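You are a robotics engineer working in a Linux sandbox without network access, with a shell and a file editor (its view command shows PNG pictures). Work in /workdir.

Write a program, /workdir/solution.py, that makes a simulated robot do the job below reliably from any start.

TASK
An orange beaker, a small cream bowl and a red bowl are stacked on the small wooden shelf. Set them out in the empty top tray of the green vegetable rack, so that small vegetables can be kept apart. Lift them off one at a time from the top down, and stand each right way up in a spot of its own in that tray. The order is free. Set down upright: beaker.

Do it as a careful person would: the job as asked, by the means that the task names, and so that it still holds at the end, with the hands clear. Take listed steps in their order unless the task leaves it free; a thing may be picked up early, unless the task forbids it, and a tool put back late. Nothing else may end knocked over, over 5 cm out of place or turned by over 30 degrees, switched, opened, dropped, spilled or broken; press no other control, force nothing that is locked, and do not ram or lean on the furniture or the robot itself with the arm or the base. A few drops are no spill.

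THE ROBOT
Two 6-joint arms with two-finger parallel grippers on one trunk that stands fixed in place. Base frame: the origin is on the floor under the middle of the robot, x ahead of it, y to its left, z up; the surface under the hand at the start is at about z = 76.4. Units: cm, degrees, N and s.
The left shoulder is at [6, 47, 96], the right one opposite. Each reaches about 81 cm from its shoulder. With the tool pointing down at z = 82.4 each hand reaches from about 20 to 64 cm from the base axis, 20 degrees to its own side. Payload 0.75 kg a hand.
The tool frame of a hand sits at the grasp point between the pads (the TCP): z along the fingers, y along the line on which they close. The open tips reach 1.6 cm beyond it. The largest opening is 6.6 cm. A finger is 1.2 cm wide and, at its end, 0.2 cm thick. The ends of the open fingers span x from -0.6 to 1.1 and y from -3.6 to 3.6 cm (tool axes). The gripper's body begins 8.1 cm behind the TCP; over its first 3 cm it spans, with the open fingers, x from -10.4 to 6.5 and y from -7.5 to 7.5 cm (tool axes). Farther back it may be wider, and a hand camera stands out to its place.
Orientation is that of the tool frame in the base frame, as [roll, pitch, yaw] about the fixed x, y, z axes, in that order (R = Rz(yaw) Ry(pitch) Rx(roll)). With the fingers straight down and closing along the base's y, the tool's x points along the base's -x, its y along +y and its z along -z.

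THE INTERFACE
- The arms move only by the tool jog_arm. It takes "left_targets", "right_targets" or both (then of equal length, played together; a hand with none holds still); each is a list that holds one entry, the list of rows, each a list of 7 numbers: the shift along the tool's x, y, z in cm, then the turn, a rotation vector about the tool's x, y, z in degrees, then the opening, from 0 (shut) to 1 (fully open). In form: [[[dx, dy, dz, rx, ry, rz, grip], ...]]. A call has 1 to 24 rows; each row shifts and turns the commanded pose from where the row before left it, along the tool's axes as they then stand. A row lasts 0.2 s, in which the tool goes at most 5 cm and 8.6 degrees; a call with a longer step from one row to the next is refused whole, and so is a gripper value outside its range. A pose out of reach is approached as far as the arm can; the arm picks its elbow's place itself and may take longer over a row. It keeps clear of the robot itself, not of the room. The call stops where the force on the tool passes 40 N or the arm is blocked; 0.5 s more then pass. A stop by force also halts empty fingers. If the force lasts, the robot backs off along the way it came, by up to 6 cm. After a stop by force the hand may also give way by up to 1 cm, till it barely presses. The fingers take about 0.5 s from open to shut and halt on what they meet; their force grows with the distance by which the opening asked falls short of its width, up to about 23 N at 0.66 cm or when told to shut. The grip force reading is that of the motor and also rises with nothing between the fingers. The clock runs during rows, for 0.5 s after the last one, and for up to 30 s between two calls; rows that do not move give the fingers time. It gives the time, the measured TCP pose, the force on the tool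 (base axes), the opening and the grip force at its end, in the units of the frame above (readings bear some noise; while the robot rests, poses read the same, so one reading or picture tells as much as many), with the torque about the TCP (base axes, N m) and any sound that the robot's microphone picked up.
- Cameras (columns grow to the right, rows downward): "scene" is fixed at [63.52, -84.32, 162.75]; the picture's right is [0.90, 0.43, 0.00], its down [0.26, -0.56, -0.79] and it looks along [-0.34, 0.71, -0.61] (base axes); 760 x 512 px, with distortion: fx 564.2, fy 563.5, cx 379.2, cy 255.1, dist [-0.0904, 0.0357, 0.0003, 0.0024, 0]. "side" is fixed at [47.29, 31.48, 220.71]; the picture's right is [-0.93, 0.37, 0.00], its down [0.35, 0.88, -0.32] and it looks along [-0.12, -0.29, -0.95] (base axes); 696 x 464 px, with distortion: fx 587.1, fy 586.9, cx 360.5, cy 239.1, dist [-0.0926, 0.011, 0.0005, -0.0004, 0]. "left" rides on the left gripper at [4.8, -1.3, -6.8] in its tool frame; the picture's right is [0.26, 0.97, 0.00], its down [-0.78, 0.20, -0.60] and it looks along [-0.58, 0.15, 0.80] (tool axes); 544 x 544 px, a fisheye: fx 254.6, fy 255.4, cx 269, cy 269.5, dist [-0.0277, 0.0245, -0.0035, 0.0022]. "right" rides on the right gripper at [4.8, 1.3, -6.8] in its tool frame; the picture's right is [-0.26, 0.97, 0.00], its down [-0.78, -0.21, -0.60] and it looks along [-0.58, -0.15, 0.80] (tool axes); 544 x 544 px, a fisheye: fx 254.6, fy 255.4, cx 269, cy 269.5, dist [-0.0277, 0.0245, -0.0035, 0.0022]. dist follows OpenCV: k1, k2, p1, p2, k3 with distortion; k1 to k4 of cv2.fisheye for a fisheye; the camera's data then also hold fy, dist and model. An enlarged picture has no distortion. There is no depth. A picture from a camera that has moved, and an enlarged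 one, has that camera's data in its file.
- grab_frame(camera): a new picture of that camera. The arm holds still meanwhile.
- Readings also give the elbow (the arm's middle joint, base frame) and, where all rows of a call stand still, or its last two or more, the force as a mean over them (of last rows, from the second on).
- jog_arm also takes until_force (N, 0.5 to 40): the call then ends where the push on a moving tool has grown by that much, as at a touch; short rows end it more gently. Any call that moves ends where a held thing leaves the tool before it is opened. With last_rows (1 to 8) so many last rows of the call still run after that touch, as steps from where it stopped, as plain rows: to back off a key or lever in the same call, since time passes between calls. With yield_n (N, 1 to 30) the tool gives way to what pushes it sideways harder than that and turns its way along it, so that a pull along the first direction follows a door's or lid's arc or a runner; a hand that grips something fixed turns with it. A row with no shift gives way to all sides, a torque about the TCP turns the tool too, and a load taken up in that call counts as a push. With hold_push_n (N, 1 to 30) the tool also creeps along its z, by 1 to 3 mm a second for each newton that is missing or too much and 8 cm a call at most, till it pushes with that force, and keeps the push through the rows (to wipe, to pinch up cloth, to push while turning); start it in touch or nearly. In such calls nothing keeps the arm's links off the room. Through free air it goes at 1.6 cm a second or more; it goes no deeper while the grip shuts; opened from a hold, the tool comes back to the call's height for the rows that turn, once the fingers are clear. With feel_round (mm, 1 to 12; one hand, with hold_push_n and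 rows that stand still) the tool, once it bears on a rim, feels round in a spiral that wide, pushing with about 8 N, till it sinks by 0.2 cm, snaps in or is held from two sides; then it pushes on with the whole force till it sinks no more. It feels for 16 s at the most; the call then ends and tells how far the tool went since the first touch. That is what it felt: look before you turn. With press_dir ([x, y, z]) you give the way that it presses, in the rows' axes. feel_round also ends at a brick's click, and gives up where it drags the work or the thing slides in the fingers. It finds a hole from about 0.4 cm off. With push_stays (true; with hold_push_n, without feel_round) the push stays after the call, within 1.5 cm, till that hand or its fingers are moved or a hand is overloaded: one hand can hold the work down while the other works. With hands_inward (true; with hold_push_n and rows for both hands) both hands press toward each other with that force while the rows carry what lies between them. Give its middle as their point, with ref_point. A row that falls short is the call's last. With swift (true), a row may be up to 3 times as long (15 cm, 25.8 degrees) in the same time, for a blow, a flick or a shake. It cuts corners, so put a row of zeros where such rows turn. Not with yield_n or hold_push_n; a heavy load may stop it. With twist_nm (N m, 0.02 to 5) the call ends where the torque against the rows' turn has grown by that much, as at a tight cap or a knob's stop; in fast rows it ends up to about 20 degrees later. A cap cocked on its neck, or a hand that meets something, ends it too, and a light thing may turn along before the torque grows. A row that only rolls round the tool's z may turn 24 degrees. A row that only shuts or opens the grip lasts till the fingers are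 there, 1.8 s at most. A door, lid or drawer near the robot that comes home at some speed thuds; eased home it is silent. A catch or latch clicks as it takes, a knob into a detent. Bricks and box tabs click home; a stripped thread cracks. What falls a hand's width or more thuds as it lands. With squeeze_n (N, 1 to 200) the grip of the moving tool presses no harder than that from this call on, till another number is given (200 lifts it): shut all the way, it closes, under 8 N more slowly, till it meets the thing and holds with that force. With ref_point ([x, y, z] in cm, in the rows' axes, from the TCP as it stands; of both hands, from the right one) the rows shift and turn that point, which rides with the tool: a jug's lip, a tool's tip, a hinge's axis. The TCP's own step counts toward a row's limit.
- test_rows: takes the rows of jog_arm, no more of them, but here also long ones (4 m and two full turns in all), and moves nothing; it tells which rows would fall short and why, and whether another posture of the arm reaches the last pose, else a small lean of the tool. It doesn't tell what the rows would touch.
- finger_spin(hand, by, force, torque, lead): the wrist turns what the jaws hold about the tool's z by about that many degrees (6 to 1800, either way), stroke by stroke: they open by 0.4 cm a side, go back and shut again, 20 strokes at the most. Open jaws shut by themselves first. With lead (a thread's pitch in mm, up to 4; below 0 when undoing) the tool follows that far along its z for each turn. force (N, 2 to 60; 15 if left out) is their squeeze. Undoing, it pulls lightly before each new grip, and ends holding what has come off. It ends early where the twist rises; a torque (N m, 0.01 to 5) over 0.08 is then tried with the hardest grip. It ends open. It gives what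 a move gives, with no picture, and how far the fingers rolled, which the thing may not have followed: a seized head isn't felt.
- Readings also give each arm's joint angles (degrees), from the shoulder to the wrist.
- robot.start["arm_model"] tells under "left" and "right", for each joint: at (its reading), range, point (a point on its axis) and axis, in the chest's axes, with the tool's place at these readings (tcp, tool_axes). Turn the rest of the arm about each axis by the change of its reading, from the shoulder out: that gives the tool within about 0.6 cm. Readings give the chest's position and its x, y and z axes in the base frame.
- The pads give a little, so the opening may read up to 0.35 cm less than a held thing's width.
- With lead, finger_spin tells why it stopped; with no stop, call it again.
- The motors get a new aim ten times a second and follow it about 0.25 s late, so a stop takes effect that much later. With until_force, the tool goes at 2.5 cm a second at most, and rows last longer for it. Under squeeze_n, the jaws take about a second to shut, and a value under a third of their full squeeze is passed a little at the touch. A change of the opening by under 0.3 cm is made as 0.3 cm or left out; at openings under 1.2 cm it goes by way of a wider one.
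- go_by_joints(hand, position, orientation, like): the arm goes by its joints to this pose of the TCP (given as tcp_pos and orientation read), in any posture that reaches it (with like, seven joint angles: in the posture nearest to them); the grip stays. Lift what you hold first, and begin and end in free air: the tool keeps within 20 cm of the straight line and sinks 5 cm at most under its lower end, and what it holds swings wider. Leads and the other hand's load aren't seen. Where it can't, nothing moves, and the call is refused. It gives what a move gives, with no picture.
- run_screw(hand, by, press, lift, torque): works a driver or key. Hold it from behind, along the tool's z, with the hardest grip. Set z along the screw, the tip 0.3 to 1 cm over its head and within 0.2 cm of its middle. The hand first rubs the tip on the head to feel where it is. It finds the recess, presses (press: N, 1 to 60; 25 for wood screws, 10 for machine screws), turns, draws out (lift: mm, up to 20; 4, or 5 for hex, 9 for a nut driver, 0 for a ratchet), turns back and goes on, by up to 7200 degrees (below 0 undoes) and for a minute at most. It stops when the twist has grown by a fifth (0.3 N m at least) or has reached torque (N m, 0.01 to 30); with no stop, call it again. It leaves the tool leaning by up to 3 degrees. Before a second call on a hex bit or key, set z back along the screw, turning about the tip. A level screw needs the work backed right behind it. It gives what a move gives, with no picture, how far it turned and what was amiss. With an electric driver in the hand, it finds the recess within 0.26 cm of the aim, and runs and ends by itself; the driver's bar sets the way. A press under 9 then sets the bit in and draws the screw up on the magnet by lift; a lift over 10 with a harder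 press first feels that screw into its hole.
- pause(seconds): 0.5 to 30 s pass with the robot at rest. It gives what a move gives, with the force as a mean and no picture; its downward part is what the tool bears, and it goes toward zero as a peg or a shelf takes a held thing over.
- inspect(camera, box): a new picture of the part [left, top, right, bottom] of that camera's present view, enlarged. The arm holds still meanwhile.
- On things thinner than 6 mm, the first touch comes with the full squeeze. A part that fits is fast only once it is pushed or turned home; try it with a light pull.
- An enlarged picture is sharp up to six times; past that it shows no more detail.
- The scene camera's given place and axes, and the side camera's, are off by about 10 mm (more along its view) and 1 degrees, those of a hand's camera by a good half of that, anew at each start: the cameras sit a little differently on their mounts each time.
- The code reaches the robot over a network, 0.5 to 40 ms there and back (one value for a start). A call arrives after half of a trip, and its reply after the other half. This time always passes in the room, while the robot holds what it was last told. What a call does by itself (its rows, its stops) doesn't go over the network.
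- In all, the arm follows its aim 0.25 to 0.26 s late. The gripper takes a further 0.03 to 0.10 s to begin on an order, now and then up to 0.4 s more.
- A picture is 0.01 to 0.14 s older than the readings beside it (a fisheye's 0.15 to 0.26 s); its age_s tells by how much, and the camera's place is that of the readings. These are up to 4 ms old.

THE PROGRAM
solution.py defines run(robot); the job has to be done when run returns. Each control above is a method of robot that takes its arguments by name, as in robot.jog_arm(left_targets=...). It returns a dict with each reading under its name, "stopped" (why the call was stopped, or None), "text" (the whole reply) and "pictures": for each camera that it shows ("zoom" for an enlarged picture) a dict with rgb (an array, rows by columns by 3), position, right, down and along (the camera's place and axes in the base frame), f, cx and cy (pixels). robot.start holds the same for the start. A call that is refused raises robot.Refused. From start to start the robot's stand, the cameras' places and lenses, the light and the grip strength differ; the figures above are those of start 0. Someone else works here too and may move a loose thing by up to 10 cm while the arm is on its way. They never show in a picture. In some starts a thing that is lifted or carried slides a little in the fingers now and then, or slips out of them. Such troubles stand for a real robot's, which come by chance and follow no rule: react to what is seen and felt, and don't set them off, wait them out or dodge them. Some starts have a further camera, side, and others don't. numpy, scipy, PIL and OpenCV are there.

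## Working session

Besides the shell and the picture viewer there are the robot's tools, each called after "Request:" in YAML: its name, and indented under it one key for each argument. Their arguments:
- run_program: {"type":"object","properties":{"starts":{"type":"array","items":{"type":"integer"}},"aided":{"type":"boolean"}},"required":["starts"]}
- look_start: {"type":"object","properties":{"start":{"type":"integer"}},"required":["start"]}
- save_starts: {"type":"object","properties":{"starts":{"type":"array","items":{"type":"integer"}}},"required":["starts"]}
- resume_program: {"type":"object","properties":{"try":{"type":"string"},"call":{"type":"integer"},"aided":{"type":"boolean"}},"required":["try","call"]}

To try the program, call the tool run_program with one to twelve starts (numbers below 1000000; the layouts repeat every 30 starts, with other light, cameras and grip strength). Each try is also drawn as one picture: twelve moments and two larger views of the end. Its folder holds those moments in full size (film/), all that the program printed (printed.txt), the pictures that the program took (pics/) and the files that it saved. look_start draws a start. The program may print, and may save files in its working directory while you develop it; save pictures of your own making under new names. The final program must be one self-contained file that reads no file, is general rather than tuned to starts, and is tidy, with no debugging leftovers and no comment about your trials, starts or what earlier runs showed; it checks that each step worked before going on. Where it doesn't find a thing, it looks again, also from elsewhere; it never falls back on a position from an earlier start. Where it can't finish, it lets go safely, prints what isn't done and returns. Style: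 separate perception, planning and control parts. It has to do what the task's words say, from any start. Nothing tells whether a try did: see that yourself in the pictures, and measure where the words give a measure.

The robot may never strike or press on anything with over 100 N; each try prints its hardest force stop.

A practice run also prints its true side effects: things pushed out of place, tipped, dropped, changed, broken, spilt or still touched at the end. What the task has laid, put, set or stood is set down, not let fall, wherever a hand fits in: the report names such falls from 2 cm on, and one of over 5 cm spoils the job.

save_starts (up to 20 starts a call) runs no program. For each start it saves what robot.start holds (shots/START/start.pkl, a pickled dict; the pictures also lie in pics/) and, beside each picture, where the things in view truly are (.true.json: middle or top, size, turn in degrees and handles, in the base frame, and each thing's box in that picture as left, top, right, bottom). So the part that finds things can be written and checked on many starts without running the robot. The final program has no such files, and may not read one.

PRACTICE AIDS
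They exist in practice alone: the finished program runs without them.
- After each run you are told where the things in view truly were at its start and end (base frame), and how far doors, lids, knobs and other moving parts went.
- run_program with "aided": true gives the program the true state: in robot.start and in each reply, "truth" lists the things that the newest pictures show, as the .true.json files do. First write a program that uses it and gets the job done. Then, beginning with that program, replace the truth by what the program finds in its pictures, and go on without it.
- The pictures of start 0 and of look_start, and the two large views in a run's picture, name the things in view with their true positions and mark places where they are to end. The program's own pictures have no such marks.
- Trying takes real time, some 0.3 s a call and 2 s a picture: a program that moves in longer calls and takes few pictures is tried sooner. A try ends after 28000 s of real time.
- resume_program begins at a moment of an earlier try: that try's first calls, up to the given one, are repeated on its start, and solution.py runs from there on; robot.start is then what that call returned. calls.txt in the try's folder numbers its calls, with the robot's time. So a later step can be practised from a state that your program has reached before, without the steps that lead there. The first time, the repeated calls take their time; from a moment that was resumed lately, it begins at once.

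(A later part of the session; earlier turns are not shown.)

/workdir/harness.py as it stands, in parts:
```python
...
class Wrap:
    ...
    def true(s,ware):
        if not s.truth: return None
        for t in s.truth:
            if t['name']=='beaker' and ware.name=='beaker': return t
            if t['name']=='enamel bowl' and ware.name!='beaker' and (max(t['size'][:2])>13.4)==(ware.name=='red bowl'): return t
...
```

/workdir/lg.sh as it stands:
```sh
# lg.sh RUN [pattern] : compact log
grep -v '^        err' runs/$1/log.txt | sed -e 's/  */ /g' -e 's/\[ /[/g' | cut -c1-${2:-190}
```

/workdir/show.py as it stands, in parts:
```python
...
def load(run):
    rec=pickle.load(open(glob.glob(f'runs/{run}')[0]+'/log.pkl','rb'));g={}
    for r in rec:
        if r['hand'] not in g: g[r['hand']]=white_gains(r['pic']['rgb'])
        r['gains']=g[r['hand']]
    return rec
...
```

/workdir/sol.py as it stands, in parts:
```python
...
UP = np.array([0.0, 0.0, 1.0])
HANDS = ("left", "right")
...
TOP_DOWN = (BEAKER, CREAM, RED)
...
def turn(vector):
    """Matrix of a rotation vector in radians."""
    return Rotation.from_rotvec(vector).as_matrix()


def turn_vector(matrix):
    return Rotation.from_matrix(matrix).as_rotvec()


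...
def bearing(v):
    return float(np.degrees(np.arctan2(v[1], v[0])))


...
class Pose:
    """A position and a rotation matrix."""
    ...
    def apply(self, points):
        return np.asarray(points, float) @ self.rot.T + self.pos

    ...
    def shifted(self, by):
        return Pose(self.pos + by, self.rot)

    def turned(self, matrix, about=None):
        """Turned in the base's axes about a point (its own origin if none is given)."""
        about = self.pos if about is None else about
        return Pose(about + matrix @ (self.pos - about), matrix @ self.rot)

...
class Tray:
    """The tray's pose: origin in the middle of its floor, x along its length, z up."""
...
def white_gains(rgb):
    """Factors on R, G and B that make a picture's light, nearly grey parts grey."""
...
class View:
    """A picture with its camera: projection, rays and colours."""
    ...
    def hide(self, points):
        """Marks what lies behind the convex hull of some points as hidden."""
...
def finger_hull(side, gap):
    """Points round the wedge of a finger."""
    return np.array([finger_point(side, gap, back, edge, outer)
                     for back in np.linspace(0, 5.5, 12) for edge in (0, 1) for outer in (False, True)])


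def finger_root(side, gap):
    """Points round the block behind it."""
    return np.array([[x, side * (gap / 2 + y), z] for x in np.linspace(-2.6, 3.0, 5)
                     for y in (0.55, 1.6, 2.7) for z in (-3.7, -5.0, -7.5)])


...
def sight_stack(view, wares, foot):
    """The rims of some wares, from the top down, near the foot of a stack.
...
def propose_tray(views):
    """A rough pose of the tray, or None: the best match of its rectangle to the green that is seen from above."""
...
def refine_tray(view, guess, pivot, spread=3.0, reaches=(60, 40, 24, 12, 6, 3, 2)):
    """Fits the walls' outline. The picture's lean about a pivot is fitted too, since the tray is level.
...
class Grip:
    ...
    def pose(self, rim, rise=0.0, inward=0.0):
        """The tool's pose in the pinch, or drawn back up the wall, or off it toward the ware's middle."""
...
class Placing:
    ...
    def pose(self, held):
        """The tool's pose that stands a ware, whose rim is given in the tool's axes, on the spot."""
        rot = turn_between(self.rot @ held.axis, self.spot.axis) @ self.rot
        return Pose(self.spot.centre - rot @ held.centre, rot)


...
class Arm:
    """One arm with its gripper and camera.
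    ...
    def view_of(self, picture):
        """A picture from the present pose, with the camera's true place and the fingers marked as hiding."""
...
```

```bash
cd /workdir && cat > t41.py <<'EOF'
import pickle,glob,os,json,sys,time
import numpy as np
from multiprocessing import Pool
from sol import *
np.set_printoptions(precision=1,suppress=True)
def one(d):
    s=pickle.load(open(d+'/start.pkl','rb'))
    t=json.load(open(d+'/pics/000_scene.true.json'))['things']
    y0=[x for x in t if 'tray' in x['name']][0]['top'][1]+44
    class R: start=s
    arms={h:Arm(R,h) for h in HANDS}
    views=[a.view_of(s['pictures'][h]) for h,a in arms.items()]
    tr=propose_tray(views)
    err=None if tr is None else np.r_[tr.pose.pos-[42,y0-44,76.4],(bearing(tr.pose.rot[:,0]))%180-90]
    st=None
    if arms['left'].pose.pos[1]<30:
        rims=sight_stack(views[0],list(TOP_DOWN),np.array([39,y0,86.5])+(0 if err is None else err[:3]*[1,1,0]))
        st={r.ware.name:round(float(np.linalg.norm(r.centre-[39,y0,86.5+r.ware.stack_height])),1) for r in rims}
    return os.path.basename(d),y0,err,[round(a.mount_agreement,2) for a in arms.values()],st
if __name__=='__main__':
    ds=sorted(glob.glob('shots/5*'),key=lambda s:int(os.path.basename(s)))
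    ds=[d for d in ds if len(os.path.basename(d))==4]
    with Pool(4) as p: res=p.map(one,ds)
    E=np.array([r[2] for r in res if r[2] is not None])
    print(len(res),len(E),'mean',E.mean(0),'max',np.abs(E).max(0))
    for r in res:
        if r[2] is None or np.abs(r[2][:2]).max()>3.5 or abs(r[2][3])>6 or min(r[3])<0.7 or (r[4] is not None and (len(r[4])<3 or max(r[4].values())>3)): print(r)
EOF
nproc; time python3 t41.py
```

```text
2
100 100 mean [-1.8  1.9  0.   0.5] max [ 7.  8.  0. 12.]
('5001', 23.0, array([-2.,  4.,  0., -0.]), [0.97, 0.97], {'beaker': 2.0, 'cream bowl': 1.7, 'red bowl': 1.8})
('5004', 18.0, array([-4.,  4.,  0., -0.]), [0.94, 1.0], {'beaker': 1.0, 'cream bowl': 1.1, 'red bowl': 1.2})
('5005', 23.0, array([-4.,  0.,  0., -0.]), [0.91, 0.97], {'beaker': 0.9, 'cream bowl': 1.1, 'red bowl': 1.2})
('5007', 18.0, array([-2.,  3.,  0., 12.]), [0.97, 0.98], {'beaker': 2.0, 'cream bowl': 2.4, 'red bowl': 2.3})
('5015', 18.0, array([-4.,  2.,  0., -0.]), [1.0, 1.0], {'beaker': 1.3, 'cream bowl': 1.5, 'red bowl': 1.5})
('5017', 23.0, array([-7.,  0.,  0., -0.]), [0.89, 1.0], {'beaker': 1.7, 'cream bowl': 2.0, 'red bowl': 2.1})
('5021', 18.0, array([-2.,  8.,  0., -0.]), [0.94, 0.97], {'beaker': 2.6, 'cream bowl': 3.1, 'red bowl': 3.0})
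('5022', 13.0, array([-3.,  2.,  0., -0.]), [0.62, 0.97], None)
('5026', 23.0, array([ 1.,  5.,  0., -0.]), [0.91, 0.94], {'beaker': 1.9, 'cream bowl': 2.0, 'red bowl': 2.0})
('5027', 18.0, array([-2.,  1.,  0.,  9.]), [0.78, 0.98], {'beaker': 1.7, 'cream bowl': 1.8, 'red bowl': 1.9})
('5028', 13.0, array([-1.,  4.,  0., -0.]), [0.92, 0.98], {'beaker': 1.4, 'cream bowl': 1.6, 'red bowl': 1.7})
('5029', 23.0, array([ 1.,  2.,  0., 12.]), [0.91, 0.98], {'beaker': 0.9, 'cream bowl': 1.1, 'red bowl': 1.1})
('5031', 23.0, array([-2.,  5.,  0., -0.]), [0.95, 0.95], {'beaker': 1.9, 'cream bowl': 1.8, 'red bowl': 1.8})
('5034', 18.0, array([-4.,  4.,  0., -0.]), [0.98, 0.97], {'beaker': 1.2, 'cream bowl': 1.2, 'red bowl': 1.3})
('5035', 23.0, array([-5.,  0.,  0., -0.]), [0.94, 1.0], {'beaker': 1.1, 'cream bowl': 0.7, 'red bowl': 0.9})
('5037', 18.0, array([-5.,  5.,  0., -0.]), [0.97, 0.98], {'beaker': 2.3, 'cream bowl': 2.8, 'red bowl': 2.8})
('5043', 13.0, array([-4.,  3.,  0.,  3.]), [0.8, 1.0], {'beaker': 1.2, 'cream bowl': 1.0, 'red bowl': 1.1})
('5045', 18.0, array([-4.,  1.,  0., -0.]), [0.92, 0.98], {'beaker': 1.0, 'cream bowl': 1.2, 'red bowl': 1.3})
('5047', 23.0, array([-4.,  0.,  0., -0.]), [0.81, 0.98], {'beaker': 1.9, 'cream bowl': 7.4, 'red bowl': 7.4})
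('5051', 18.0, array([-2.,  7.,  0., -0.]), [0.92, 1.0], {'beaker': 3.2, 'cream bowl': 3.2, 'red bowl': 3.3})
('5056', 23.0, array([ 1.,  4.,  0., -0.]), [0.92, 0.98], {'beaker': 2.9, 'cream bowl': 1.9, 'red bowl': 2.1})
('5058', 13.0, array([-2.,  4.,  0., -0.]), [0.78, 1.0], None)
('5060', 18.0, array([-2.,  4.,  0., -0.]), [0.88, 0.95], {'beaker': 1.1, 'cream bowl': 1.0, 'red bowl': 1.0})
('5061', 23.0, array([-2.,  4.,  0., -0.]), [0.95, 1.0], {'beaker': 2.0, 'cream bowl': 1.9, 'red bowl': 2.0})
('5064', 18.0, array([-5.,  4.,  0., -0.]), [0.92, 0.98], {'beaker': 1.3, 'cream bowl': 1.2, 'red bowl': 1.3})
('5065', 23.0, array([-4.,  2.,  0., -0.]), [0.89, 0.98], {'beaker': 1.2, 'cream bowl': 0.9, 'red bowl': 1.0})
('5071', 23.0, array([ 0.,  4.,  0., -0.]), [0.84, 0.97], {'beaker': 0.9, 'cream bowl': 0.8, 'red bowl': 0.9})
('5073', 13.0, array([-4.,  3.,  0.,  3.]), [0.98, 0.98], {'beaker': 0.9, 'cream bowl': 0.8, 'red bowl': 0.9})
('5077', 23.0, array([-5.,  0.,  0., -0.]), [0.89, 1.0], {'beaker': 1.5, 'cream bowl': 1.7, 'red bowl': 1.7})
('5081', 18.0, array([-2.,  8.,  0., -0.]), [0.95, 0.98], {'beaker': 2.6, 'cream bowl': 3.0, 'red bowl': 3.0})
('5086', 23.0, array([ 1.,  8.,  0., -0.]), [0.92, 0.98], {'beaker': 1.5, 'cream bowl': 1.8, 'red bowl': 1.9})
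('5088', 13.0, array([-2.,  4.,  0., -0.]), [0.83, 0.97], None)
('5094', 18.0, array([-4.,  4.,  0., -0.]), [0.95, 1.0], {'beaker': 1.1, 'cream bowl': 1.0, 'red bowl': 1.1})
('5095', 23.0, array([-5., -1.,  0., -0.]), [0.97, 1.0], {'beaker': 1.3, 'cream bowl': 0.9, 'red bowl': 1.1})
('5097', 18.0, array([-2.,  1.,  0.,  9.]), [0.92, 0.94], {'beaker': 2.9, 'cream bowl': 2.7, 'red bowl': 2.5})
('5098', 18.0, array([-4.,  0.,  0., -0.]), [0.92, 0.98], {'beaker': 1.1, 'cream bowl': 1.0, 'red bowl': 1.1})
real	1m2.945s
user	1m49.383s
sys	0m6.911s
```

```bash
cd /workdir && cat src/12_tray.py
```

```text
# ---- The tray -----------------------------------------------------------------------------

def tray_outline(step=0.8, corner=3.0):
    """Points along the walls' top in the tray's axes, with the outward direction at each."""
    points, outward = [], []
    for along in (0, 1):
        for side in (-1, 1):
            for place in np.arange(corner - TRAY_HALF[along], TRAY_HALF[along] - corner, step):
                out = side * np.eye(3)[1 - along]
                points.append(place * np.eye(3)[along] + TRAY_HALF[1 - along] * out + TRAY_WALL * UP)
                outward.append(out)
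    return np.array(points), np.array(outward)


def propose_tray(views):
    """A rough pose of the tray, or None: the best match of its rectangle to the green that is seen from above."""
    xs, ys = np.meshgrid(np.arange(0.0, 90.0), np.arange(-100.0, 100.0), indexing="ij")
    plane = np.stack([xs, ys, np.full(xs.shape, WORK_HEIGHT + TRAY_WALL)], axis=-1)
    votes = np.zeros(xs.shape, np.float32)
    for view in views:
        pixels = view.project(plane)
        votes += view.shows(pixels) * (2 * greenness(view.colours(pixels)) - 1)
    offsets = np.stack(np.meshgrid(np.arange(-36, 37), np.arange(-36, 37), [0], indexing="ij"), axis=-1)[:, :, 0]
    best_score, best = 300.0, None
    for yaw in range(0, 180, 3):
        rot = turn(np.radians(yaw) * UP)
        margin = Tray(Pose(np.zeros(3), rot)).margin(offsets)
        template = np.where(margin > 0, 1.0, -1.0 * (margin > -4))
        scores = cv2.filter2D(votes, -1, template, borderType=cv2.BORDER_CONSTANT)
        index = np.unravel_index(scores.argmax(), scores.shape)
        if scores[index] > best_score:
            best_score, best = scores[index], Tray(Pose(plane[index] - TRAY_WALL * UP, rot))
    return best


def refine_tray(view, guess, pivot, spread=3.0, reaches=(60, 40, 24, 12, 6, 3, 2)):
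    """Fits the walls' outline. The picture's lean about a pivot is fitted too, since the tray is level.

    Returns the tray, the rotation that levels the view, and the length of outline that agrees.
    """
    points, outward = tray_outline()
    inside = np.sum((points - guess.pose.local(view.pose.pos)) * outward, axis=1) > 0.5
    points, outward = points[inside], outward[inside]
    spreads = np.r_[spread, spread, 0.6, np.radians([2 * spread, 3.0, 3.0])]

    def tray_pose(x):
        return guess.pose.turned(turn(x[3] * UP), pivot).shifted(x[:3])

    def predict(x, places=points):
        return view.project(tray_pose(x).apply(places), view.pose.turned(turn([x[4], x[5], 0.0]), pivot))

    def green_ends(pixels, normals):
        return sum(greenness(view.colours(pixels - step * normals)) - greenness(view.colours(pixels + step * normals))
                   for step in (1.0, 2.5)) / 2

    x = np.zeros(6)
    for reach in reaches:
        pixels = predict(x)
        normals = across(pixels, predict(x, points + 0.05 * np.cross(UP, outward)))
        normals *= np.sign(np.sum((predict(x, points + 0.05 * outward) - pixels) * normals, axis=1, keepdims=True))
        found, strength = best_offsets(pixels, normals, reach, green_ends)
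        in_sight = view.shows(found + 3 * normals) & view.shows(found - 3 * normals)
        x, errors = fit_edges(predict, x, spreads, found, normals,
                              0.2 * in_sight * ramp(strength, 0.3, 0.6), max(reach / 3, 1.0))
    agrees = in_sight & (np.abs(errors) < 2) & (strength > 0.4)
    return Tray(tray_pose(x)), turn([x[4], x[5], 0.0]), 0.8 * float(agrees.sum())
```

```bash
cd /workdir && cat > t42.py <<'EOF'
import pickle,glob,os,json,sys,time
import numpy as np
from sol import *
np.set_printoptions(precision=1,suppress=True)
rng=np.random.default_rng(0)
tot=0;bad=0;rej=0
for d in sorted(glob.glob('runs/0[2-4]*/log.pkl'))[::2]:
    try: rec=pickle.load(open(d,'rb'))
    except Exception: continue
    rs=[r for r in rec if r['hand']=='right' and r['n']<8 and r['tool'][0][0]>35 and r['tool'][0][2]>105]
    if not rs: continue
    r=rs[0]
    def mk():
        v=View(r['pic'],white_gains(r['pic']['rgb'])); v.pose=Pose(*r['cam'])
        tool=Pose(*r['tool'])
        for side in (-1,1):
            v.hide(tool.apply(finger_hull(side,6.6))); v.hide(tool.apply(finger_root(side,6.6)))
        return v
    v=mk(); piv=r['tool'][0]
    t0=propose_tray([v]); ref,_,L=refine_tray(v,t0,piv)
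    out=[]
    for k in range(8):
        a=rng.uniform(0,2*np.pi); e=np.array([np.cos(a),np.sin(a),0])*rng.uniform(5,9); yaw=rng.choice([0,0,-12,12])
        g=Tray(ref.pose.turned(turn(np.radians(yaw)*UP)).shifted(e))
        t,lv,l=refine_tray(v,g,piv)
        err=np.linalg.norm((t.pose.pos-ref.pose.pos)[:2]); tot+=1
        if l<60: rej+=1
        elif err>1.5: bad+=1; out.append((e[:2],yaw,round(err,1),round(l),np.degrees(turn_vector(lv))))
    print(d[5:-8],'prop err',(t0.pose.pos-ref.pose.pos)[:2],round(L),out)
print(tot,bad,rej)
EOF
time python3 t42.py | cut -c1-260
```

```text
020_start11 prop err [ 0.2 -0.1] 114 []
020_start22 prop err [0.2 0.1] 97 []
020_start42 prop err [-0.3  0.1] 114 [(array([7.2, 4.2]), np.int64(-12), np.float64(2.1), 74, array([ 1.6, -1.2,  0. ]))]
021_start11 prop err [ 0.2 -0.1] 114 []
021_start45 prop err [-0.3  0.7] 111 []
021_start47 prop err [0.6 0.3] 110 [(array([8. , 0.8]), np.int64(-12), np.float64(1.9), 77, array([ 1.4, -1.8,  0. ]))]
022_start49 prop err [ 0.1 -0.4] 118 []
022_start51 prop err [ 0.4 -0.5] 114 []
023_start53 prop err [0.5 0. ] 114 []
023_start55 prop err [-0.2 -0.2] 112 [(array([7.6, 4.7]), np.int64(-12), np.float64(2.5), 73, array([ 2.3, -1.7,  0. ]))]
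024_start57 prop err [0.3 0.1] 114 []
024_start59 prop err [ 1.  -0.4] 94 []
026_start61 prop err [0.1 0.2] 112 []
026_start63 prop err [-0.3  0.7] 105 []
028_start62 prop err [0.4 0.1] 115 []
030_start65 prop err [-0.3  0.2] 106 [(array([5.5, 5.7]), np.int64(0), np.float64(2.1), 70, array([ 1.7, -1.4,  0. ]))]
030_start67 prop err [-0.5  0.1] 106 []
030_start69 prop err [0.5 0.1] 112 []
030_start71 prop err [-0.1 -0. ] 117 []
031_start73 prop err [0.4 0. ] 116 []
031_start75 prop err [-0.2  0.8] 116 []
032_start77 prop err [-0.4  0.2] 108 [(array([5.8, 4.8]), np.int64(12), np.float64(1.7), 70, array([ 1. , -1.8,  0. ]))]
032_start79 prop err [0.  0.4] 116 [(array([4.3, 7.3]), np.int64(0), np.float64(1.7), 68, array([ 1.9, -0.7,  0. ]))]
032_start81 prop err [0.  0.5] 101 []
040_start5022 prop err [-0.5 -0.2] 107 []
040_start5049 prop err [0.4 0.1] 111 [(array([7.4, 4.2]), np.int64(0), np.float64(1.8), 72, array([ 1.2, -1.6,  0. ]))]
208 7 0
real	0m17.200s
user	0m14.869s
sys	0m1.161s
```

Request:
run_program:
  starts: [5007,5017,5021,5029,5086,5058]

```text
start 5007: the program ran to its end; ended at 252 s after 220 calls; force stops 0; side effects: none; picture: runs/041_start5007/film.png
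truly, at the start (base frame, cm): beaker middle [39.0, 18.0, 92.9], turned -90.0 degrees; top vegetable tray top [42.0, -26.0, 76.4], turned -90.0 degrees; enamel bowl middle [39.0, 18.0, 90.0], turned -90.0 degrees; enamel bowl middle [39.0, 18.0, 89.5], turned -90.0 degrees; kitchen light switch middle [57.8, 15.0, 130.0], turned to 50.0 degrees (shut 0.0, open 50.0); meter key enter middle [53.6, 27.5, 125.4], slid to -0.0 (shut 0.0, open 0.3); meter key nine middle [53.6, 27.5, 129.1], slid to -0.0 (shut 0.0, open 0.3); orange lantern button middle [37.6, 41.0, 104.9], slid to -0.0 (shut 0.0, open 0.3); green lantern button middle [50.1, 25.5, 89.5], slid to -0.0 (shut 0.0, open 0.3); rechargeable lantern middle [54.5, 25.5, 96.4], turned -90.0 degrees; rechargeable lantern middle [42.0, 41.0, 111.8], turned -90.0 degrees; meter key six middle [53.6, 27.5, 132.8], slid to -0.0 (shut 0.0, open 0.3); meter key three middle [53.6, 27.5, 136.5], slid to -0.0 (shut 0.0, open 0.3); galley light switch middle [57.8, 15.0, 142.0], turned to 50.0 degrees (shut 0.0, open 50.0)
truly, at the end (base frame, cm): beaker middle [42.1, -46.1, 81.4], turned -129.0 degrees; top vegetable tray top [42.0, -26.0, 76.4], turned -90.0 degrees; enamel bowl middle [43.1, -31.1, 79.2], turned 117.0 degrees; enamel bowl middle [42.3, -15.7, 79.4], turned 180.0 degrees; orange lantern button middle [37.6, 41.0, 104.9], slid to -0.0 (shut 0.0, open 0.3); rechargeable lantern middle [42.0, 41.0, 111.8], turned -90.0 degrees; meter key enter middle [53.6, 27.5, 125.4], slid to -0.0 (shut 0.0, open 0.3); meter key nine middle [53.6, 27.5, 129.1], slid to -0.0 (shut 0.0, open 0.3); meter key six middle [53.6, 27.5, 132.8], slid to -0.0 (shut 0.0, open 0.3); meter key three middle [53.6, 27.5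, 136.5], slid to -0.0 (shut 0.0, open 0.3); green lantern button middle [50.1, 25.5, 89.5], slid to -0.0 (shut 0.0, open 0.3); kitchen light switch middle [57.8, 15.0, 130.0], turned to 50.0 degrees (shut 0.0, open 50.0); rechargeable lantern middle [54.5, 25.5, 96.4], turned -90.0 degrees
truly, parts that move: kitchen light switch turns from 0 (shut) to 50 (open) degrees: 50 at the start, 50 to 50 on the way, 50 at the end; meter key enter slides from 0 (shut) to 3 (open) mm: -0 at the start, -0 to -0 on the way, -0 at the end; meter key nine slides from 0 (shut) to 3 (open) mm: -0 at the start, -0 to -0 on the way, -0 at the end; orange lantern button slides from 0 (shut) to 3 (open) mm: -0 at the start, -0 to -0 on the way, -0 at the end; green lantern button slides from 0 (shut) to 3 (open) mm: -0 at the start, -0 to -0 on the way, -0 at the end; meter key six slides from 0 (shut) to 3 (open) mm: -0 at the start, -0 to -0 on the way, -0 at the end; meter key three slides from 0 (shut) to 3 (open) mm: -0 at the start, -0 to -0 on the way, -0 at the end; galley light switch turns from 0 (shut) to 50 (open) degrees: 50 at the start, 50 to 50 on the way, 50 at the end
Done.

start 5017: the program ran to its end; ended at 221 s after 202 calls; force stops 0; side effects: none; picture: runs/041_start5017/film.png
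truly, at the start (base frame, cm): beaker middle [39.0, 23.0, 92.9], turned -90.0 degrees; top vegetable tray top [42.0, -21.0, 76.4], turned -90.0 degrees; enamel bowl middle [39.0, 23.0, 90.0], turned -90.0 degrees; enamel bowl middle [39.0, 23.0, 89.5], turned -90.0 degrees; meter key enter middle [53.6, 32.5, 125.4], slid to -0.0 (shut 0.0, open 0.3); kitchen light switch middle [57.8, 20.0, 130.0], turned to 50.0 degrees (shut 0.0, open 50.0); orange lantern button middle [37.6, 46.0, 104.9], slid to -0.0 (shut 0.0, open 0.3); meter key nine middle [53.6, 32.5, 129.1], slid to -0.0 (shut 0.0, open 0.3); rechargeable lantern middle [42.0, 46.0, 111.8], turned -90.0 degrees; rechargeable lantern middle [54.5, 30.5, 96.4], turned -90.0 degrees; meter key six middle [53.6, 32.5, 132.8], slid to -0.0 (shut 0.0, open 0.3); meter key three middle [53.6, 32.5, 136.5], slid to -0.0 (shut 0.0, open 0.3); galley light switch middle [57.8, 20.0, 142.0], turned to 50.0 degrees (shut 0.0, open 50.0); meter key two middle [53.6, 36.0, 136.5], slid to -0.0 (shut 0.0, open 0.3)
truly, at the end (base frame, cm): beaker middle [41.8, -40.5, 81.4], turned -146.0 degrees; top vegetable tray top [42.0, -21.0, 76.4], turned -90.0 degrees; enamel bowl middle [41.5, -24.1, 79.2], turned -174.0 degrees; enamel bowl middle [43.6, -7.7, 79.4], turned -130.0 degrees; rechargeable lantern middle [42.0, 46.0, 111.8], turned -90.0 degrees; meter key enter middle [53.6, 32.5, 125.4], slid to -0.0 (shut 0.0, open 0.3); meter key nine middle [53.6, 32.5, 129.1], slid to -0.0 (shut 0.0, open 0.3); meter key six middle [53.6, 32.5, 132.8], slid to -0.0 (shut 0.0, open 0.3); meter key three middle [53.6, 32.5, 136.5], slid to -0.0 (shut 0.0, open 0.3); meter key two middle [53.6, 36.0, 136.5], slid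 to -0.0 (shut 0.0, open 0.3); rechargeable lantern middle [54.5, 30.5, 96.4], turned -90.0 degrees; kitchen light switch middle [57.8, 20.0, 130.0], turned to 50.0 degrees (shut 0.0, open 50.0); meter key one middle [53.6, 39.5, 136.5], slid to -0.0 (shut 0.0, open 0.3)
truly, parts that move: meter key enter slides from 0 (shut) to 3 (open) mm: -0 at the start, -0 to -0 on the way, -0 at the end; kitchen light switch turns from 0 (shut) to 50 (open) degrees: 50 at the start, 50 to 50 on the way, 50 at the end; orange lantern button slides from 0 (shut) to 3 (open) mm: -0 at the start, -0 to -0 on the way, -0 at the end; meter key nine slides from 0 (shut) to 3 (open) mm: -0 at the start, -0 to -0 on the way, -0 at the end; meter key six slides from 0 (shut) to 3 (open) mm: -0 at the start, -0 to -0 on the way, -0 at the end; meter key three slides from 0 (shut) to 3 (open) mm: -0 at the start, -0 to -0 on the way, -0 at the end; galley light switch turns from 0 (shut) to 50 (open) degrees: 50 at the start, 50 to 50 on the way, 50 at the end; meter key two slides from 0 (shut) to 3 (open) mm: -0 at the start, -0 to -0 on the way, -0 at the end
Done.

start 5021: the program ran to its end; ended at 253 s after 217 calls; force stops 0; side effects: none; picture: runs/041_start5021/film.png
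truly, at the start (base frame, cm): beaker middle [39.0, 18.0, 92.9], turned -90.0 degrees; top vegetable tray top [42.0, -26.0, 76.4], turned -90.0 degrees; enamel bowl middle [39.0, 18.0, 90.0], turned -90.0 degrees; enamel bowl middle [39.0, 18.0, 89.5], turned -90.0 degrees; meter key enter middle [53.6, 27.5, 125.4], slid to -0.0 (shut 0.0, open 0.3); kitchen light switch middle [57.8, 15.0, 130.0], turned to 50.0 degrees (shut 0.0, open 50.0); rechargeable lantern middle [42.0, 41.0, 111.8], turned -90.0 degrees; meter key nine middle [53.6, 27.5, 129.1], slid to -0.0 (shut 0.0, open 0.3); green lantern button middle [50.1, 25.5, 89.5], slid to -0.0 (shut 0.0, open 0.3); rechargeable lantern middle [54.5, 25.5, 96.4], turned -90.0 degrees; meter key six middle [53.6, 27.5, 132.8], slid to -0.0 (shut 0.0, open 0.3); meter key eight middle [53.6, 31.0, 129.1], slid to -0.0 (shut 0.0, open 0.3); meter key clear middle [53.6, 34.5, 125.4], slid to -0.0 (shut 0.0, open 0.3); meter key five middle [53.6, 31.0, 132.8], slid to -0.0 (shut 0.0, open 0.3); meter key three middle [53.6, 27.5, 136.5], slid to -0.0 (shut 0.0, open 0.3); meter key two middle [53.6, 31.0, 136.5], slid to -0.0 (shut 0.0, open 0.3)
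truly, at the end (base frame, cm): beaker middle [42.8, -45.4, 81.4], turned -168.0 degrees; top vegetable tray top [42.0, -26.0, 76.4], turned -90.0 degrees; enamel bowl middle [42.0, -30.9, 79.2], turned -138.0 degrees; enamel bowl middle [43.3, -14.1, 79.4], turned 167.0 degrees; rechargeable lantern middle [42.0, 41.0, 111.8], turned -90.0 degrees; meter key enter middle [53.6, 27.5, 125.4], slid to -0.0 (shut 0.0, open 0.3); meter key clear middle [53.6, 34.5, 125.4], slid to -0.0 (shut 0.0, open 0.3); meter key nine middle [53.6, 27.5, 129.1], slid to -0.0 (shut 0.0, open 0.3); meter key eight middle [53.6, 31.0, 129.1], slid to -0.0 (shut 0.0, open 0.3); meter key six middle [53.6, 27.5, 132.8], slid to -0.0 (shut 0.0, open 0.3); meter key five middle [53.6, 31.0, 132.8], slid to -0.0 (shut 0.0, open 0.3); meter key four middle [53.6, 34.5, 132.8], slid to -0.0 (shut 0.0, open 0.3); meter key three middle [53.6, 27.5, 136.5], slid to -0.0 (shut 0.0, open 0.3); meter key two middle [53.6, 31.0, 136.5], slid to -0.0 (shut 0.0, open 0.3); meter key one middle [53.6, 34.5, 136.5], slid to -0.0 (shut 0.0, open 0.3); rechargeable lantern middle [54.5, 25.5, 96.4], turned -90.0 degrees
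truly, parts that move: meter key enter slides from 0 (shut) to 3 (open) mm: -0 at the start, -0 to -0 on the way, -0 at the end; kitchen light switch turns from 0 (shut) to 50 (open) degrees: 50 at the start, 50 to 50 on the way, 50 at the end; meter key nine slides from 0 (shut) to 3 (open) mm: -0 at the start, -0 to -0 on the way, -0 at the end; green lantern button slides from 0 (shut) to 3 (open) mm: -0 at the start, -0 to -0 on the way, -0 at the end; meter key six slides from 0 (shut) to 3 (open) mm: -0 at the start, -0 to -0 on the way, -0 at the end; meter key eight slides from 0 (shut) to 3 (open) mm: -0 at the start, -0 to -0 on the way, -0 at the end; meter key clear slides from 0 (shut) to 3 (open) mm: -0 at the start, -0 to -0 on the way, -0 at the end; meter key five slides from 0 (shut) to 3 (open) mm: -0 at the start, -0 to -0 on the way, -0 at the end
Moved: the beaker is no longer where its grip was planned
Done.

start 5029: the program ran to its end; ended at 238 s after 208 calls; force stops 0; side effects: none; picture: runs/041_start5029/film.png
truly, at the start (base frame, cm): beaker middle [39.0, 23.0, 92.9], turned -90.0 degrees; top vegetable tray top [42.0, -21.0, 76.4], turned -90.0 degrees; enamel bowl middle [39.0, 23.0, 90.0], turned -90.0 degrees; enamel bowl middle [39.0, 23.0, 89.5], turned -90.0 degrees; meter key enter middle [53.6, 32.5, 125.4], slid to -0.0 (shut 0.0, open 0.3); orange lantern button middle [37.6, 46.0, 104.9], slid to -0.0 (shut 0.0, open 0.3); rechargeable lantern middle [42.0, 46.0, 111.8], turned -90.0 degrees; meter key nine middle [53.6, 32.5, 129.1], slid to -0.0 (shut 0.0, open 0.3); kitchen light switch middle [57.8, 20.0, 130.0], turned to 50.0 degrees (shut 0.0, open 50.0); green lantern button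 middle [50.1, 30.5, 89.5], slid to -0.0 (shut 0.0, open 0.3); rechargeable lantern middle [54.5, 30.5, 96.4], turned -90.0 degrees; meter key six middle [53.6, 32.5, 132.8], slid to -0.0 (shut 0.0, open 0.3); meter key three middle [53.6, 32.5, 136.5], slid to -0.0 (shut 0.0, open 0.3); meter key two middle [53.6, 36.0, 136.5], slid to -0.0 (shut 0.0, open 0.3); galley light switch middle [57.8, 20.0, 142.0], turned to 50.0 degrees (shut 0.0, open 50.0); meter key one middle [53.6, 39.5, 136.5], slid to -0.0 (shut 0.0, open 0.3)
truly, at the end (base frame, cm): beaker middle [43.7, -40.3, 81.4], turned -150.0 degrees; top vegetable tray top [42.0, -21.0, 76.4], turned -90.0 degrees; enamel bowl middle [42.7, -25.3, 79.2], turned 176.0 degrees; enamel bowl middle [43.9, -7.1, 79.4], turned -133.0 degrees; orange lantern button middle [37.6, 46.0, 104.9], slid to -0.0 (shut 0.0, open 0.3); rechargeable lantern middle [42.0, 46.0, 111.8], turned -90.0 degrees; meter key enter middle [53.6, 32.5, 125.4], slid to -0.0 (shut 0.0, open 0.3); meter key nine middle [53.6, 32.5, 129.1], slid to -0.0 (shut 0.0, open 0.3); meter key six middle [53.6, 32.5, 132.8], slid to -0.0 (shut 0.0, open 0.3); meter key three middle [53.6, 32.5, 136.5], slid to -0.0 (shut 0.0, open 0.3); meter key two middle [53.6, 36.0, 136.5], slid to -0.0 (shut 0.0, open 0.3); kitchen light switch middle [57.8, 20.0, 130.0], turned to 50.0 degrees (shut 0.0, open 50.0); rechargeable lantern middle [54.5, 30.5, 96.4], turned -90.0 degrees; meter key one middle [53.6, 39.5, 136.5], slid to -0.0 (shut 0.0, open 0.3)
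truly, parts that move: meter key enter slides from 0 (shut) to 3 (open) mm: -0 at the start, -0 to -0 on the way, -0 at the end; orange lantern button slides from 0 (shut) to 3 (open) mm: -0 at the start, -0 to -0 on the way, -0 at the end; meter key nine slides from 0 (shut) to 3 (open) mm: -0 at the start, -0 to -0 on the way, -0 at the end; kitchen light switch turns from 0 (shut) to 50 (open) degrees: 50 at the start, 50 to 50 on the way, 50 at the end; green lantern button slides from 0 (shut) to 3 (open) mm: -0 at the start, -0 to -0 on the way, -0 at the end; meter key six slides from 0 (shut) to 3 (open) mm: -0 at the start, -0 to -0 on the way, -0 at the end; meter key three slides from 0 (shut) to 3 (open) mm: -0 at the start, -0 to -0 on the way, -0 at the end; meter key two slides from 0 (shut) to 3 (open) mm: -0 at the start, -0 to -0 on the way, -0 at the end
Done.

start 5086: the program ran to its end; ended at 257 s after 217 calls; force stops 0; side effects: none; picture: runs/041_start5086/film.png
truly, at the start (base frame, cm): beaker middle [39.0, 23.0, 92.9], turned -90.0 degrees; top vegetable tray top [42.0, -21.0, 76.4], turned -90.0 degrees; enamel bowl middle [39.0, 23.0, 90.0], turned -90.0 degrees; enamel bowl middle [39.0, 23.0, 89.5], turned -90.0 degrees; meter key enter middle [53.6, 32.5, 125.4], slid to -0.0 (shut 0.0, open 0.3); orange lantern button middle [37.6, 46.0, 104.9], slid to -0.0 (shut 0.0, open 0.3); rechargeable lantern middle [42.0, 46.0, 111.8], turned -90.0 degrees; meter key nine middle [53.6, 32.5, 129.1], slid to -0.0 (shut 0.0, open 0.3); kitchen light switch middle [57.8, 20.0, 130.0], turned to 50.0 degrees (shut 0.0, open 50.0); meter key zero middle [53.6, 36.0, 125.4], slid to -0.0 (shut 0.0, open 0.3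); meter key eight middle [53.6, 36.0, 129.1], slid to -0.0 (shut 0.0, open 0.3); green lantern button middle [50.1, 30.5, 89.5], slid to -0.0 (shut 0.0, open 0.3); meter key six middle [53.6, 32.5, 132.8], slid to -0.0 (shut 0.0, open 0.3); rechargeable lantern middle [54.5, 30.5, 96.4], turned -90.0 degrees; meter key clear middle [53.6, 39.5, 125.4], slid to -0.0 (shut 0.0, open 0.3); meter key five middle [53.6, 36.0, 132.8], slid to -0.0 (shut 0.0, open 0.3)
truly, at the end (base frame, cm): beaker middle [43.7, -40.6, 81.4], turned -152.0 degrees; top vegetable tray top [42.0, -21.0, 76.4], turned -90.0 degrees; enamel bowl middle [42.9, -26.0, 79.2], turned -139.0 degrees; enamel bowl middle [42.9, -8.2, 79.4], turned -134.0 degrees; orange lantern button middle [37.6, 46.0, 104.9], slid to -0.0 (shut 0.0, open 0.3); rechargeable lantern middle [42.0, 46.0, 111.8], turned -90.0 degrees; meter key enter middle [53.6, 32.5, 125.4], slid to -0.0 (shut 0.0, open 0.3); meter key zero middle [53.6, 36.0, 125.4], slid to -0.0 (shut 0.0, open 0.3); meter key nine middle [53.6, 32.5, 129.1], slid to -0.0 (shut 0.0, open 0.3); meter key clear middle [53.6, 39.5, 125.4], slid to -0.0 (shut 0.0, open 0.3); meter key eight middle [53.6, 36.0, 129.1], slid to -0.0 (shut 0.0, open 0.3); meter key six middle [53.6, 32.5, 132.8], slid to -0.0 (shut 0.0, open 0.3); meter key seven middle [53.6, 39.5, 129.1], slid to -0.0 (shut 0.0, open 0.3); meter key five middle [53.6, 36.0, 132.8], slid to -0.0 (shut 0.0, open 0.3); meter key four middle [53.6, 39.5, 132.8], slid to -0.0 (shut 0.0, open 0.3); meter key three middle [53.6, 32.5, 136.5], slid to -0.0 (shut 0.0, open 0.3)
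truly, parts that move: meter key enter slides from 0 (shut) to 3 (open) mm: -0 at the start, -0 to -0 on the way, -0 at the end; orange lantern button slides from 0 (shut) to 3 (open) mm: -0 at the start, -0 to -0 on the way, -0 at the end; meter key nine slides from 0 (shut) to 3 (open) mm: -0 at the start, -0 to -0 on the way, -0 at the end; kitchen light switch turns from 0 (shut) to 50 (open) degrees: 50 at the start, 50 to 50 on the way, 50 at the end; meter key zero slides from 0 (shut) to 3 (open) mm: -0 at the start, -0 to -0 on the way, -0 at the end; meter key eight slides from 0 (shut) to 3 (open) mm: -0 at the start, -0 to -0 on the way, -0 at the end; green lantern button slides from 0 (shut) to 3 (open) mm: -0 at the start, -0 to -0 on the way, -0 at the end; meter key six slides from 0 (shut) to 3 (open) mm: -0 at the start, -0 to -0 on the way, -0 at the end
Moved: the cream bowl is no longer where its grip was planned
Done.

start 5058: the program ran to its end; ended at 193 s after 167 calls; force stops 0; side effects: none; picture: runs/041_start5058/film.png
truly, at the start (base frame, cm): beaker middle [39.0, 13.0, 92.9], turned -90.0 degrees; top vegetable tray top [42.0, -31.0, 76.4], turned -90.0 degrees; enamel bowl middle [39.0, 13.0, 90.0], turned -90.0 degrees; enamel bowl middle [39.0, 13.0, 89.5], turned -90.0 degrees; orange lantern button middle [37.6, 36.0, 104.9], slid to -0.0 (shut 0.0, open 0.3); rechargeable lantern middle [42.0, 36.0, 111.8], turned -90.0 degrees; battery charge switch middle [31.8, 51.0, 93.0], turned to -0.0 degrees (shut 0.0, open 50.0); backup power switch middle [31.8, 57.0, 93.0], turned to -0.0 degrees (shut 0.0, open 50.0); meter key clear middle [53.6, 29.5, 125.4], slid to -0.0 (shut 0.0, open 0.3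); meter key seven middle [53.6, 29.5, 129.1], slid to -0.0 (shut 0.0, open 0.3); meter key zero middle [53.6, 26.0, 125.4], slid to -0.0 (shut 0.0, open 0.3); meter key four middle [53.6, 29.5, 132.8], slid to -0.0 (shut 0.0, open 0.3); meter key eight middle [53.6, 26.0, 129.1], slid to -0.0 (shut 0.0, open 0.3); geyser thermostat middle [53.9, 70.0, 108.5], turned to 70.0 degrees (shut 0.0, open 140.0); meter key enter middle [53.6, 22.5, 125.4], slid to -0.0 (shut 0.0, open 0.3); meter key five middle [53.6, 26.0, 132.8], slid to -0.0 (shut 0.0, open 0.3)
truly, at the end (base frame, cm): beaker middle [42.4, -50.5, 81.4], turned -172.0 degrees; top vegetable tray top [42.0, -31.0, 76.4], turned -90.0 degrees; enamel bowl middle [42.6, -35.1, 79.2], turned 136.0 degrees; enamel bowl middle [42.5, -15.3, 79.4], turned -114.0 degrees; orange lantern button middle [37.6, 36.0, 104.9], slid to -0.0 (shut 0.0, open 0.3); rechargeable lantern middle [42.0, 36.0, 111.8], turned -90.0 degrees; battery charge switch middle [31.8, 51.0, 93.0], turned to -0.0 degrees (shut 0.0, open 50.0); meter key zero middle [53.6, 26.0, 125.4], slid to -0.0 (shut 0.0, open 0.3); meter key enter middle [53.6, 22.5, 125.4], slid to -0.0 (shut 0.0, open 0.3); meter key clear middle [53.6, 29.5, 125.4], slid to -0.0 (shut 0.0, open 0.3); meter key eight middle [53.6, 26.0, 129.1], slid to -0.0 (shut 0.0, open 0.3); meter key nine middle [53.6, 22.5, 129.1], slid to -0.0 (shut 0.0, open 0.3); meter key seven middle [53.6, 29.5, 129.1], slid to -0.0 (shut 0.0, open 0.3); meter key five middle [53.6, 26.0, 132.8], slid to -0.0 (shut 0.0, open 0.3); meter key six middle [53.6, 22.5, 132.8], slid to -0.0 (shut 0.0, open 0.3); meter key four middle [53.6, 29.5, 132.8], slid to -0.0 (shut 0.0, open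 0.3)
truly, parts that move: orange lantern button slides from 0 (shut) to 3 (open) mm: -0 at the start, -0 to -0 on the way, -0 at the end; battery charge switch turns from 0 (shut) to 50 (open) degrees: -0 at the start, -0 to -0 on the way, -0 at the end; backup power switch turns from 0 (shut) to 50 (open) degrees: -0 at the start, -0 to -0 on the way, -0 at the end; meter key clear slides from 0 (shut) to 3 (open) mm: -0 at the start, -0 to -0 on the way, -0 at the end; meter key seven slides from 0 (shut) to 3 (open) mm: -0 at the start, -0 to -0 on the way, -0 at the end; meter key zero slides from 0 (shut) to 3 (open) mm: -0 at the start, -0 to -0 on the way, -0 at the end; meter key four slides from 0 (shut) to 3 (open) mm: -0 at the start, -0 to -0 on the way, -0 at the end; meter key eight slides from 0 (shut) to 3 (open) mm: -0 at the start, -0 to -0 on the way, -0 at the end
Done.
```

```bash
cd /workdir && sh lg.sh 041_start5007 130 | grep -E 'PLAN|PUT|PRINT|TRAY' ; sh lg.sh 041_start5007 150 | tail -52 | grep -v 'rows 1 '
```

```text
 TRAY [41.86 -26.82 76.57] 90.0 [0.82 1.77 0. ] 120.8
PLAN beaker Grip(hand='left', azimuth=255, lean=-20)
 TRAY [41.7 -26.97 76.52] 90.0 [0.93 1.72 0. ] 128.8
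PUT (array([35.7 , -7.47, 86.52]), 0.66)
 TRAY [41.8 -25.59 76.79] 90.4 [-2.37 0.25 0. ] 16.8
PLAN beaker Grip(hand='right', azimuth=225, lean=0)
PUT (array([41.7 , -46.47, 86.52]), 0.98)
 TRAY [41.57 -26.93 76.29] 91.0 [1.53 0.51 0. ] 48.0
PLAN cream bowl Grip(hand='left', azimuth=255, lean=0)
 TRAY [41.62 -27.12 76.52] 90.2 [0.73 1.85 0. ] 124.8
PUT (array([38.58, -13.63, 82.12]), 0.16)
 TRAY [43.18 -26.49 76.39] 93.1 [-1.2 -3.46 0. ] 26.4
PLAN cream bowl Grip(hand='right', azimuth=105, lean=0)
PUT (array([43.43, -30.98, 81.99]), 1.0)
 TRAY [42.86 -26.82 76.52] 92.2 [1.23 -0.23 0. ] 20.8
PLAN red bowl Grip(hand='left', azimuth=210, lean=0)
 TRAY [41.64 -27.04 76.51] 90.0 [0.87 1.81 0. ] 130.4
PUT (array([43.14, -13.54, 82.61]), 0.6)
 TRAY [41.27 -26.99 76.26] 90.3 [-0.05 -2.5 0. ] 9.6
 TRAY [41.55 -27.1 76.54] 90.0 [0.77 1.92 0. ] 134.4
PRINT Done.
 RIM red bowl [37.9 19.27 93.71] tilt 9.7 sup 1.00 ext 0.52 pinch [0.52 -0.14 -0.79] [0.01 0.29 -0.96] 
 #189 t219 left rows 4 p [32.16 15.38 95.84] gap 0.22 gf 32.9 F [-1. -0.6 -10.5] 
 #190 grab_frame left pic 53
 RIM red bowl [37.95 19.18 95.48] tilt 9.9 sup 1.00 ext 0.52 pinch [0.52 -0.13 -0.78] [0.01 0.29 -0.96] 
 #191 grab_frame right pic 54
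 TRAY [41.64 -27.04 76.51] 90.0 [0.87 1.81 0. ] 130.4
 RIM beaker [41.8 -46.78 86.48] tilt 2.1 sup 1.00 ext 1.00 pinch [2.67 -16.5 23.32] [-0.13 0.05 -0.99] 
 RIM cream bowl [42.77 -31.78 81.94] tilt 1.0 sup 1.00 ext 1.00 pinch [0.39 0.36 28.33] [-0.13 0.03 -0.99] 
PUT (array([43.14, -13.54, 82.61]), 0.6)
 #192 t225 left rows 24 p [36.87 -3.96 90.4 ] gap 0.22 gf 33.5 F [-14. 21.5 -3.8] 
 #193 t226 left rows 2 p [37.28 -4.93 90.19] gap 0.22 gf 33.0 F [-15.2 24.1 -4.2] 
 #194 grab_frame left pic 55
 RIM red bowl [41. -10.79 90.91] tilt 1.1 sup 0.92 ext 0.47 pinch [0.54 -0.13 -0.85] [0.02 0.3 -0.95] 
 TRAY [41.27 -26.99 76.26] 90.3 [-0.05 -2.5 0. ] 9.6
 RIM beaker NONE None
 RIM cream bowl NONE None
 #195 t229 left rows 10 p [39.37 -7.8 84.7 ] gap 0.22 gf 33.2 F [-18.5 29.4 -1.6] 
 #196 grab_frame left pic 56
 RIM red bowl [43.09 -13.67 85.44] tilt 0.2 sup 0.97 ext 0.50 pinch [0.54 -0.13 -0.83] [0.02 0.29 -0.96] 
 #212 grab_frame left pic 57
 RIM red bowl [43.43 -13.95 81.96] tilt 2.7 sup 0.89 ext 0.46 pinch [0.34 -0.13 -0.61] [0.02 0.26 -0.97] 
 #213 t242 left rows 3 p [39.59 -7.84 80.72] gap 2.23 gf 0.0 F [1.4 -1.7 1.8] 
 #214 grab_frame left pic 58
 RIM red bowl [43.91 -13.88 81.68] tilt 6.1 sup 0.92 ext 0.58 pinch [0.51 0.46 -1.16] [0.13 0.33 -0.94] 
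 #215 t244 left rows 9 p [39.87 -8.3 84.98] gap 2.23 gf 0.1 F [-1.4 4.2 -1.2] 
 #216 grab_frame left pic 59
 RIM red bowl [43.29 -14.05 81.83] tilt 6.5 sup 0.93 ext 0.68 pinch [0.4 -1.44 2.61] [0.13 0.33 -0.94] 
 #217 t246 left rows 3 p [39.87 -8.31 84.99] gap 2.23 gf 0.0 F [-0.1 0.9 -0.6] 
 #218 t248 left rows 7 p [39.82 -8.19 91.89] gap 2.23 gf 0.1 F [-7.3 11. -0.1] 
 #219 t252 left rows 19 p [17.12 25.77 116.76] gap 6.59 gf 0.0 F [4.7 -10.2 8.1] 
 #220 grab_frame right pic 60
 TRAY [41.55 -27.1 76.54] 90.0 [0.77 1.92 0. ] 134.4
 RIM beaker [41.66 -46.59 86.86] tilt 1.0 sup 1.00 ext 1.00 pinch [2.76 -16.39 23.22] [-0.14 0.03 -0.99] 
 RIM cream bowl [42.69 -31.8 82.01] tilt 1.6 sup 1.00 ext 1.00 pinch [0.31 0.06 28.8 ] [-0.15 0.04 -0.99] 
 RIM red bowl [41.96 -16.54 82.53] tilt 1.5 sup 1.00 ext 1.00 pinch [1.37 3.13 27.83] [-0.14 0.04 -0.99] 
PRINT Done.
mounts [('left', array([0.09, 0.24, 0.26]), 0.97), ('right', array([1.09, 0.7 , -0.5 ]), 0.98)] real s 285 worst lag [2.42 2.48]
```

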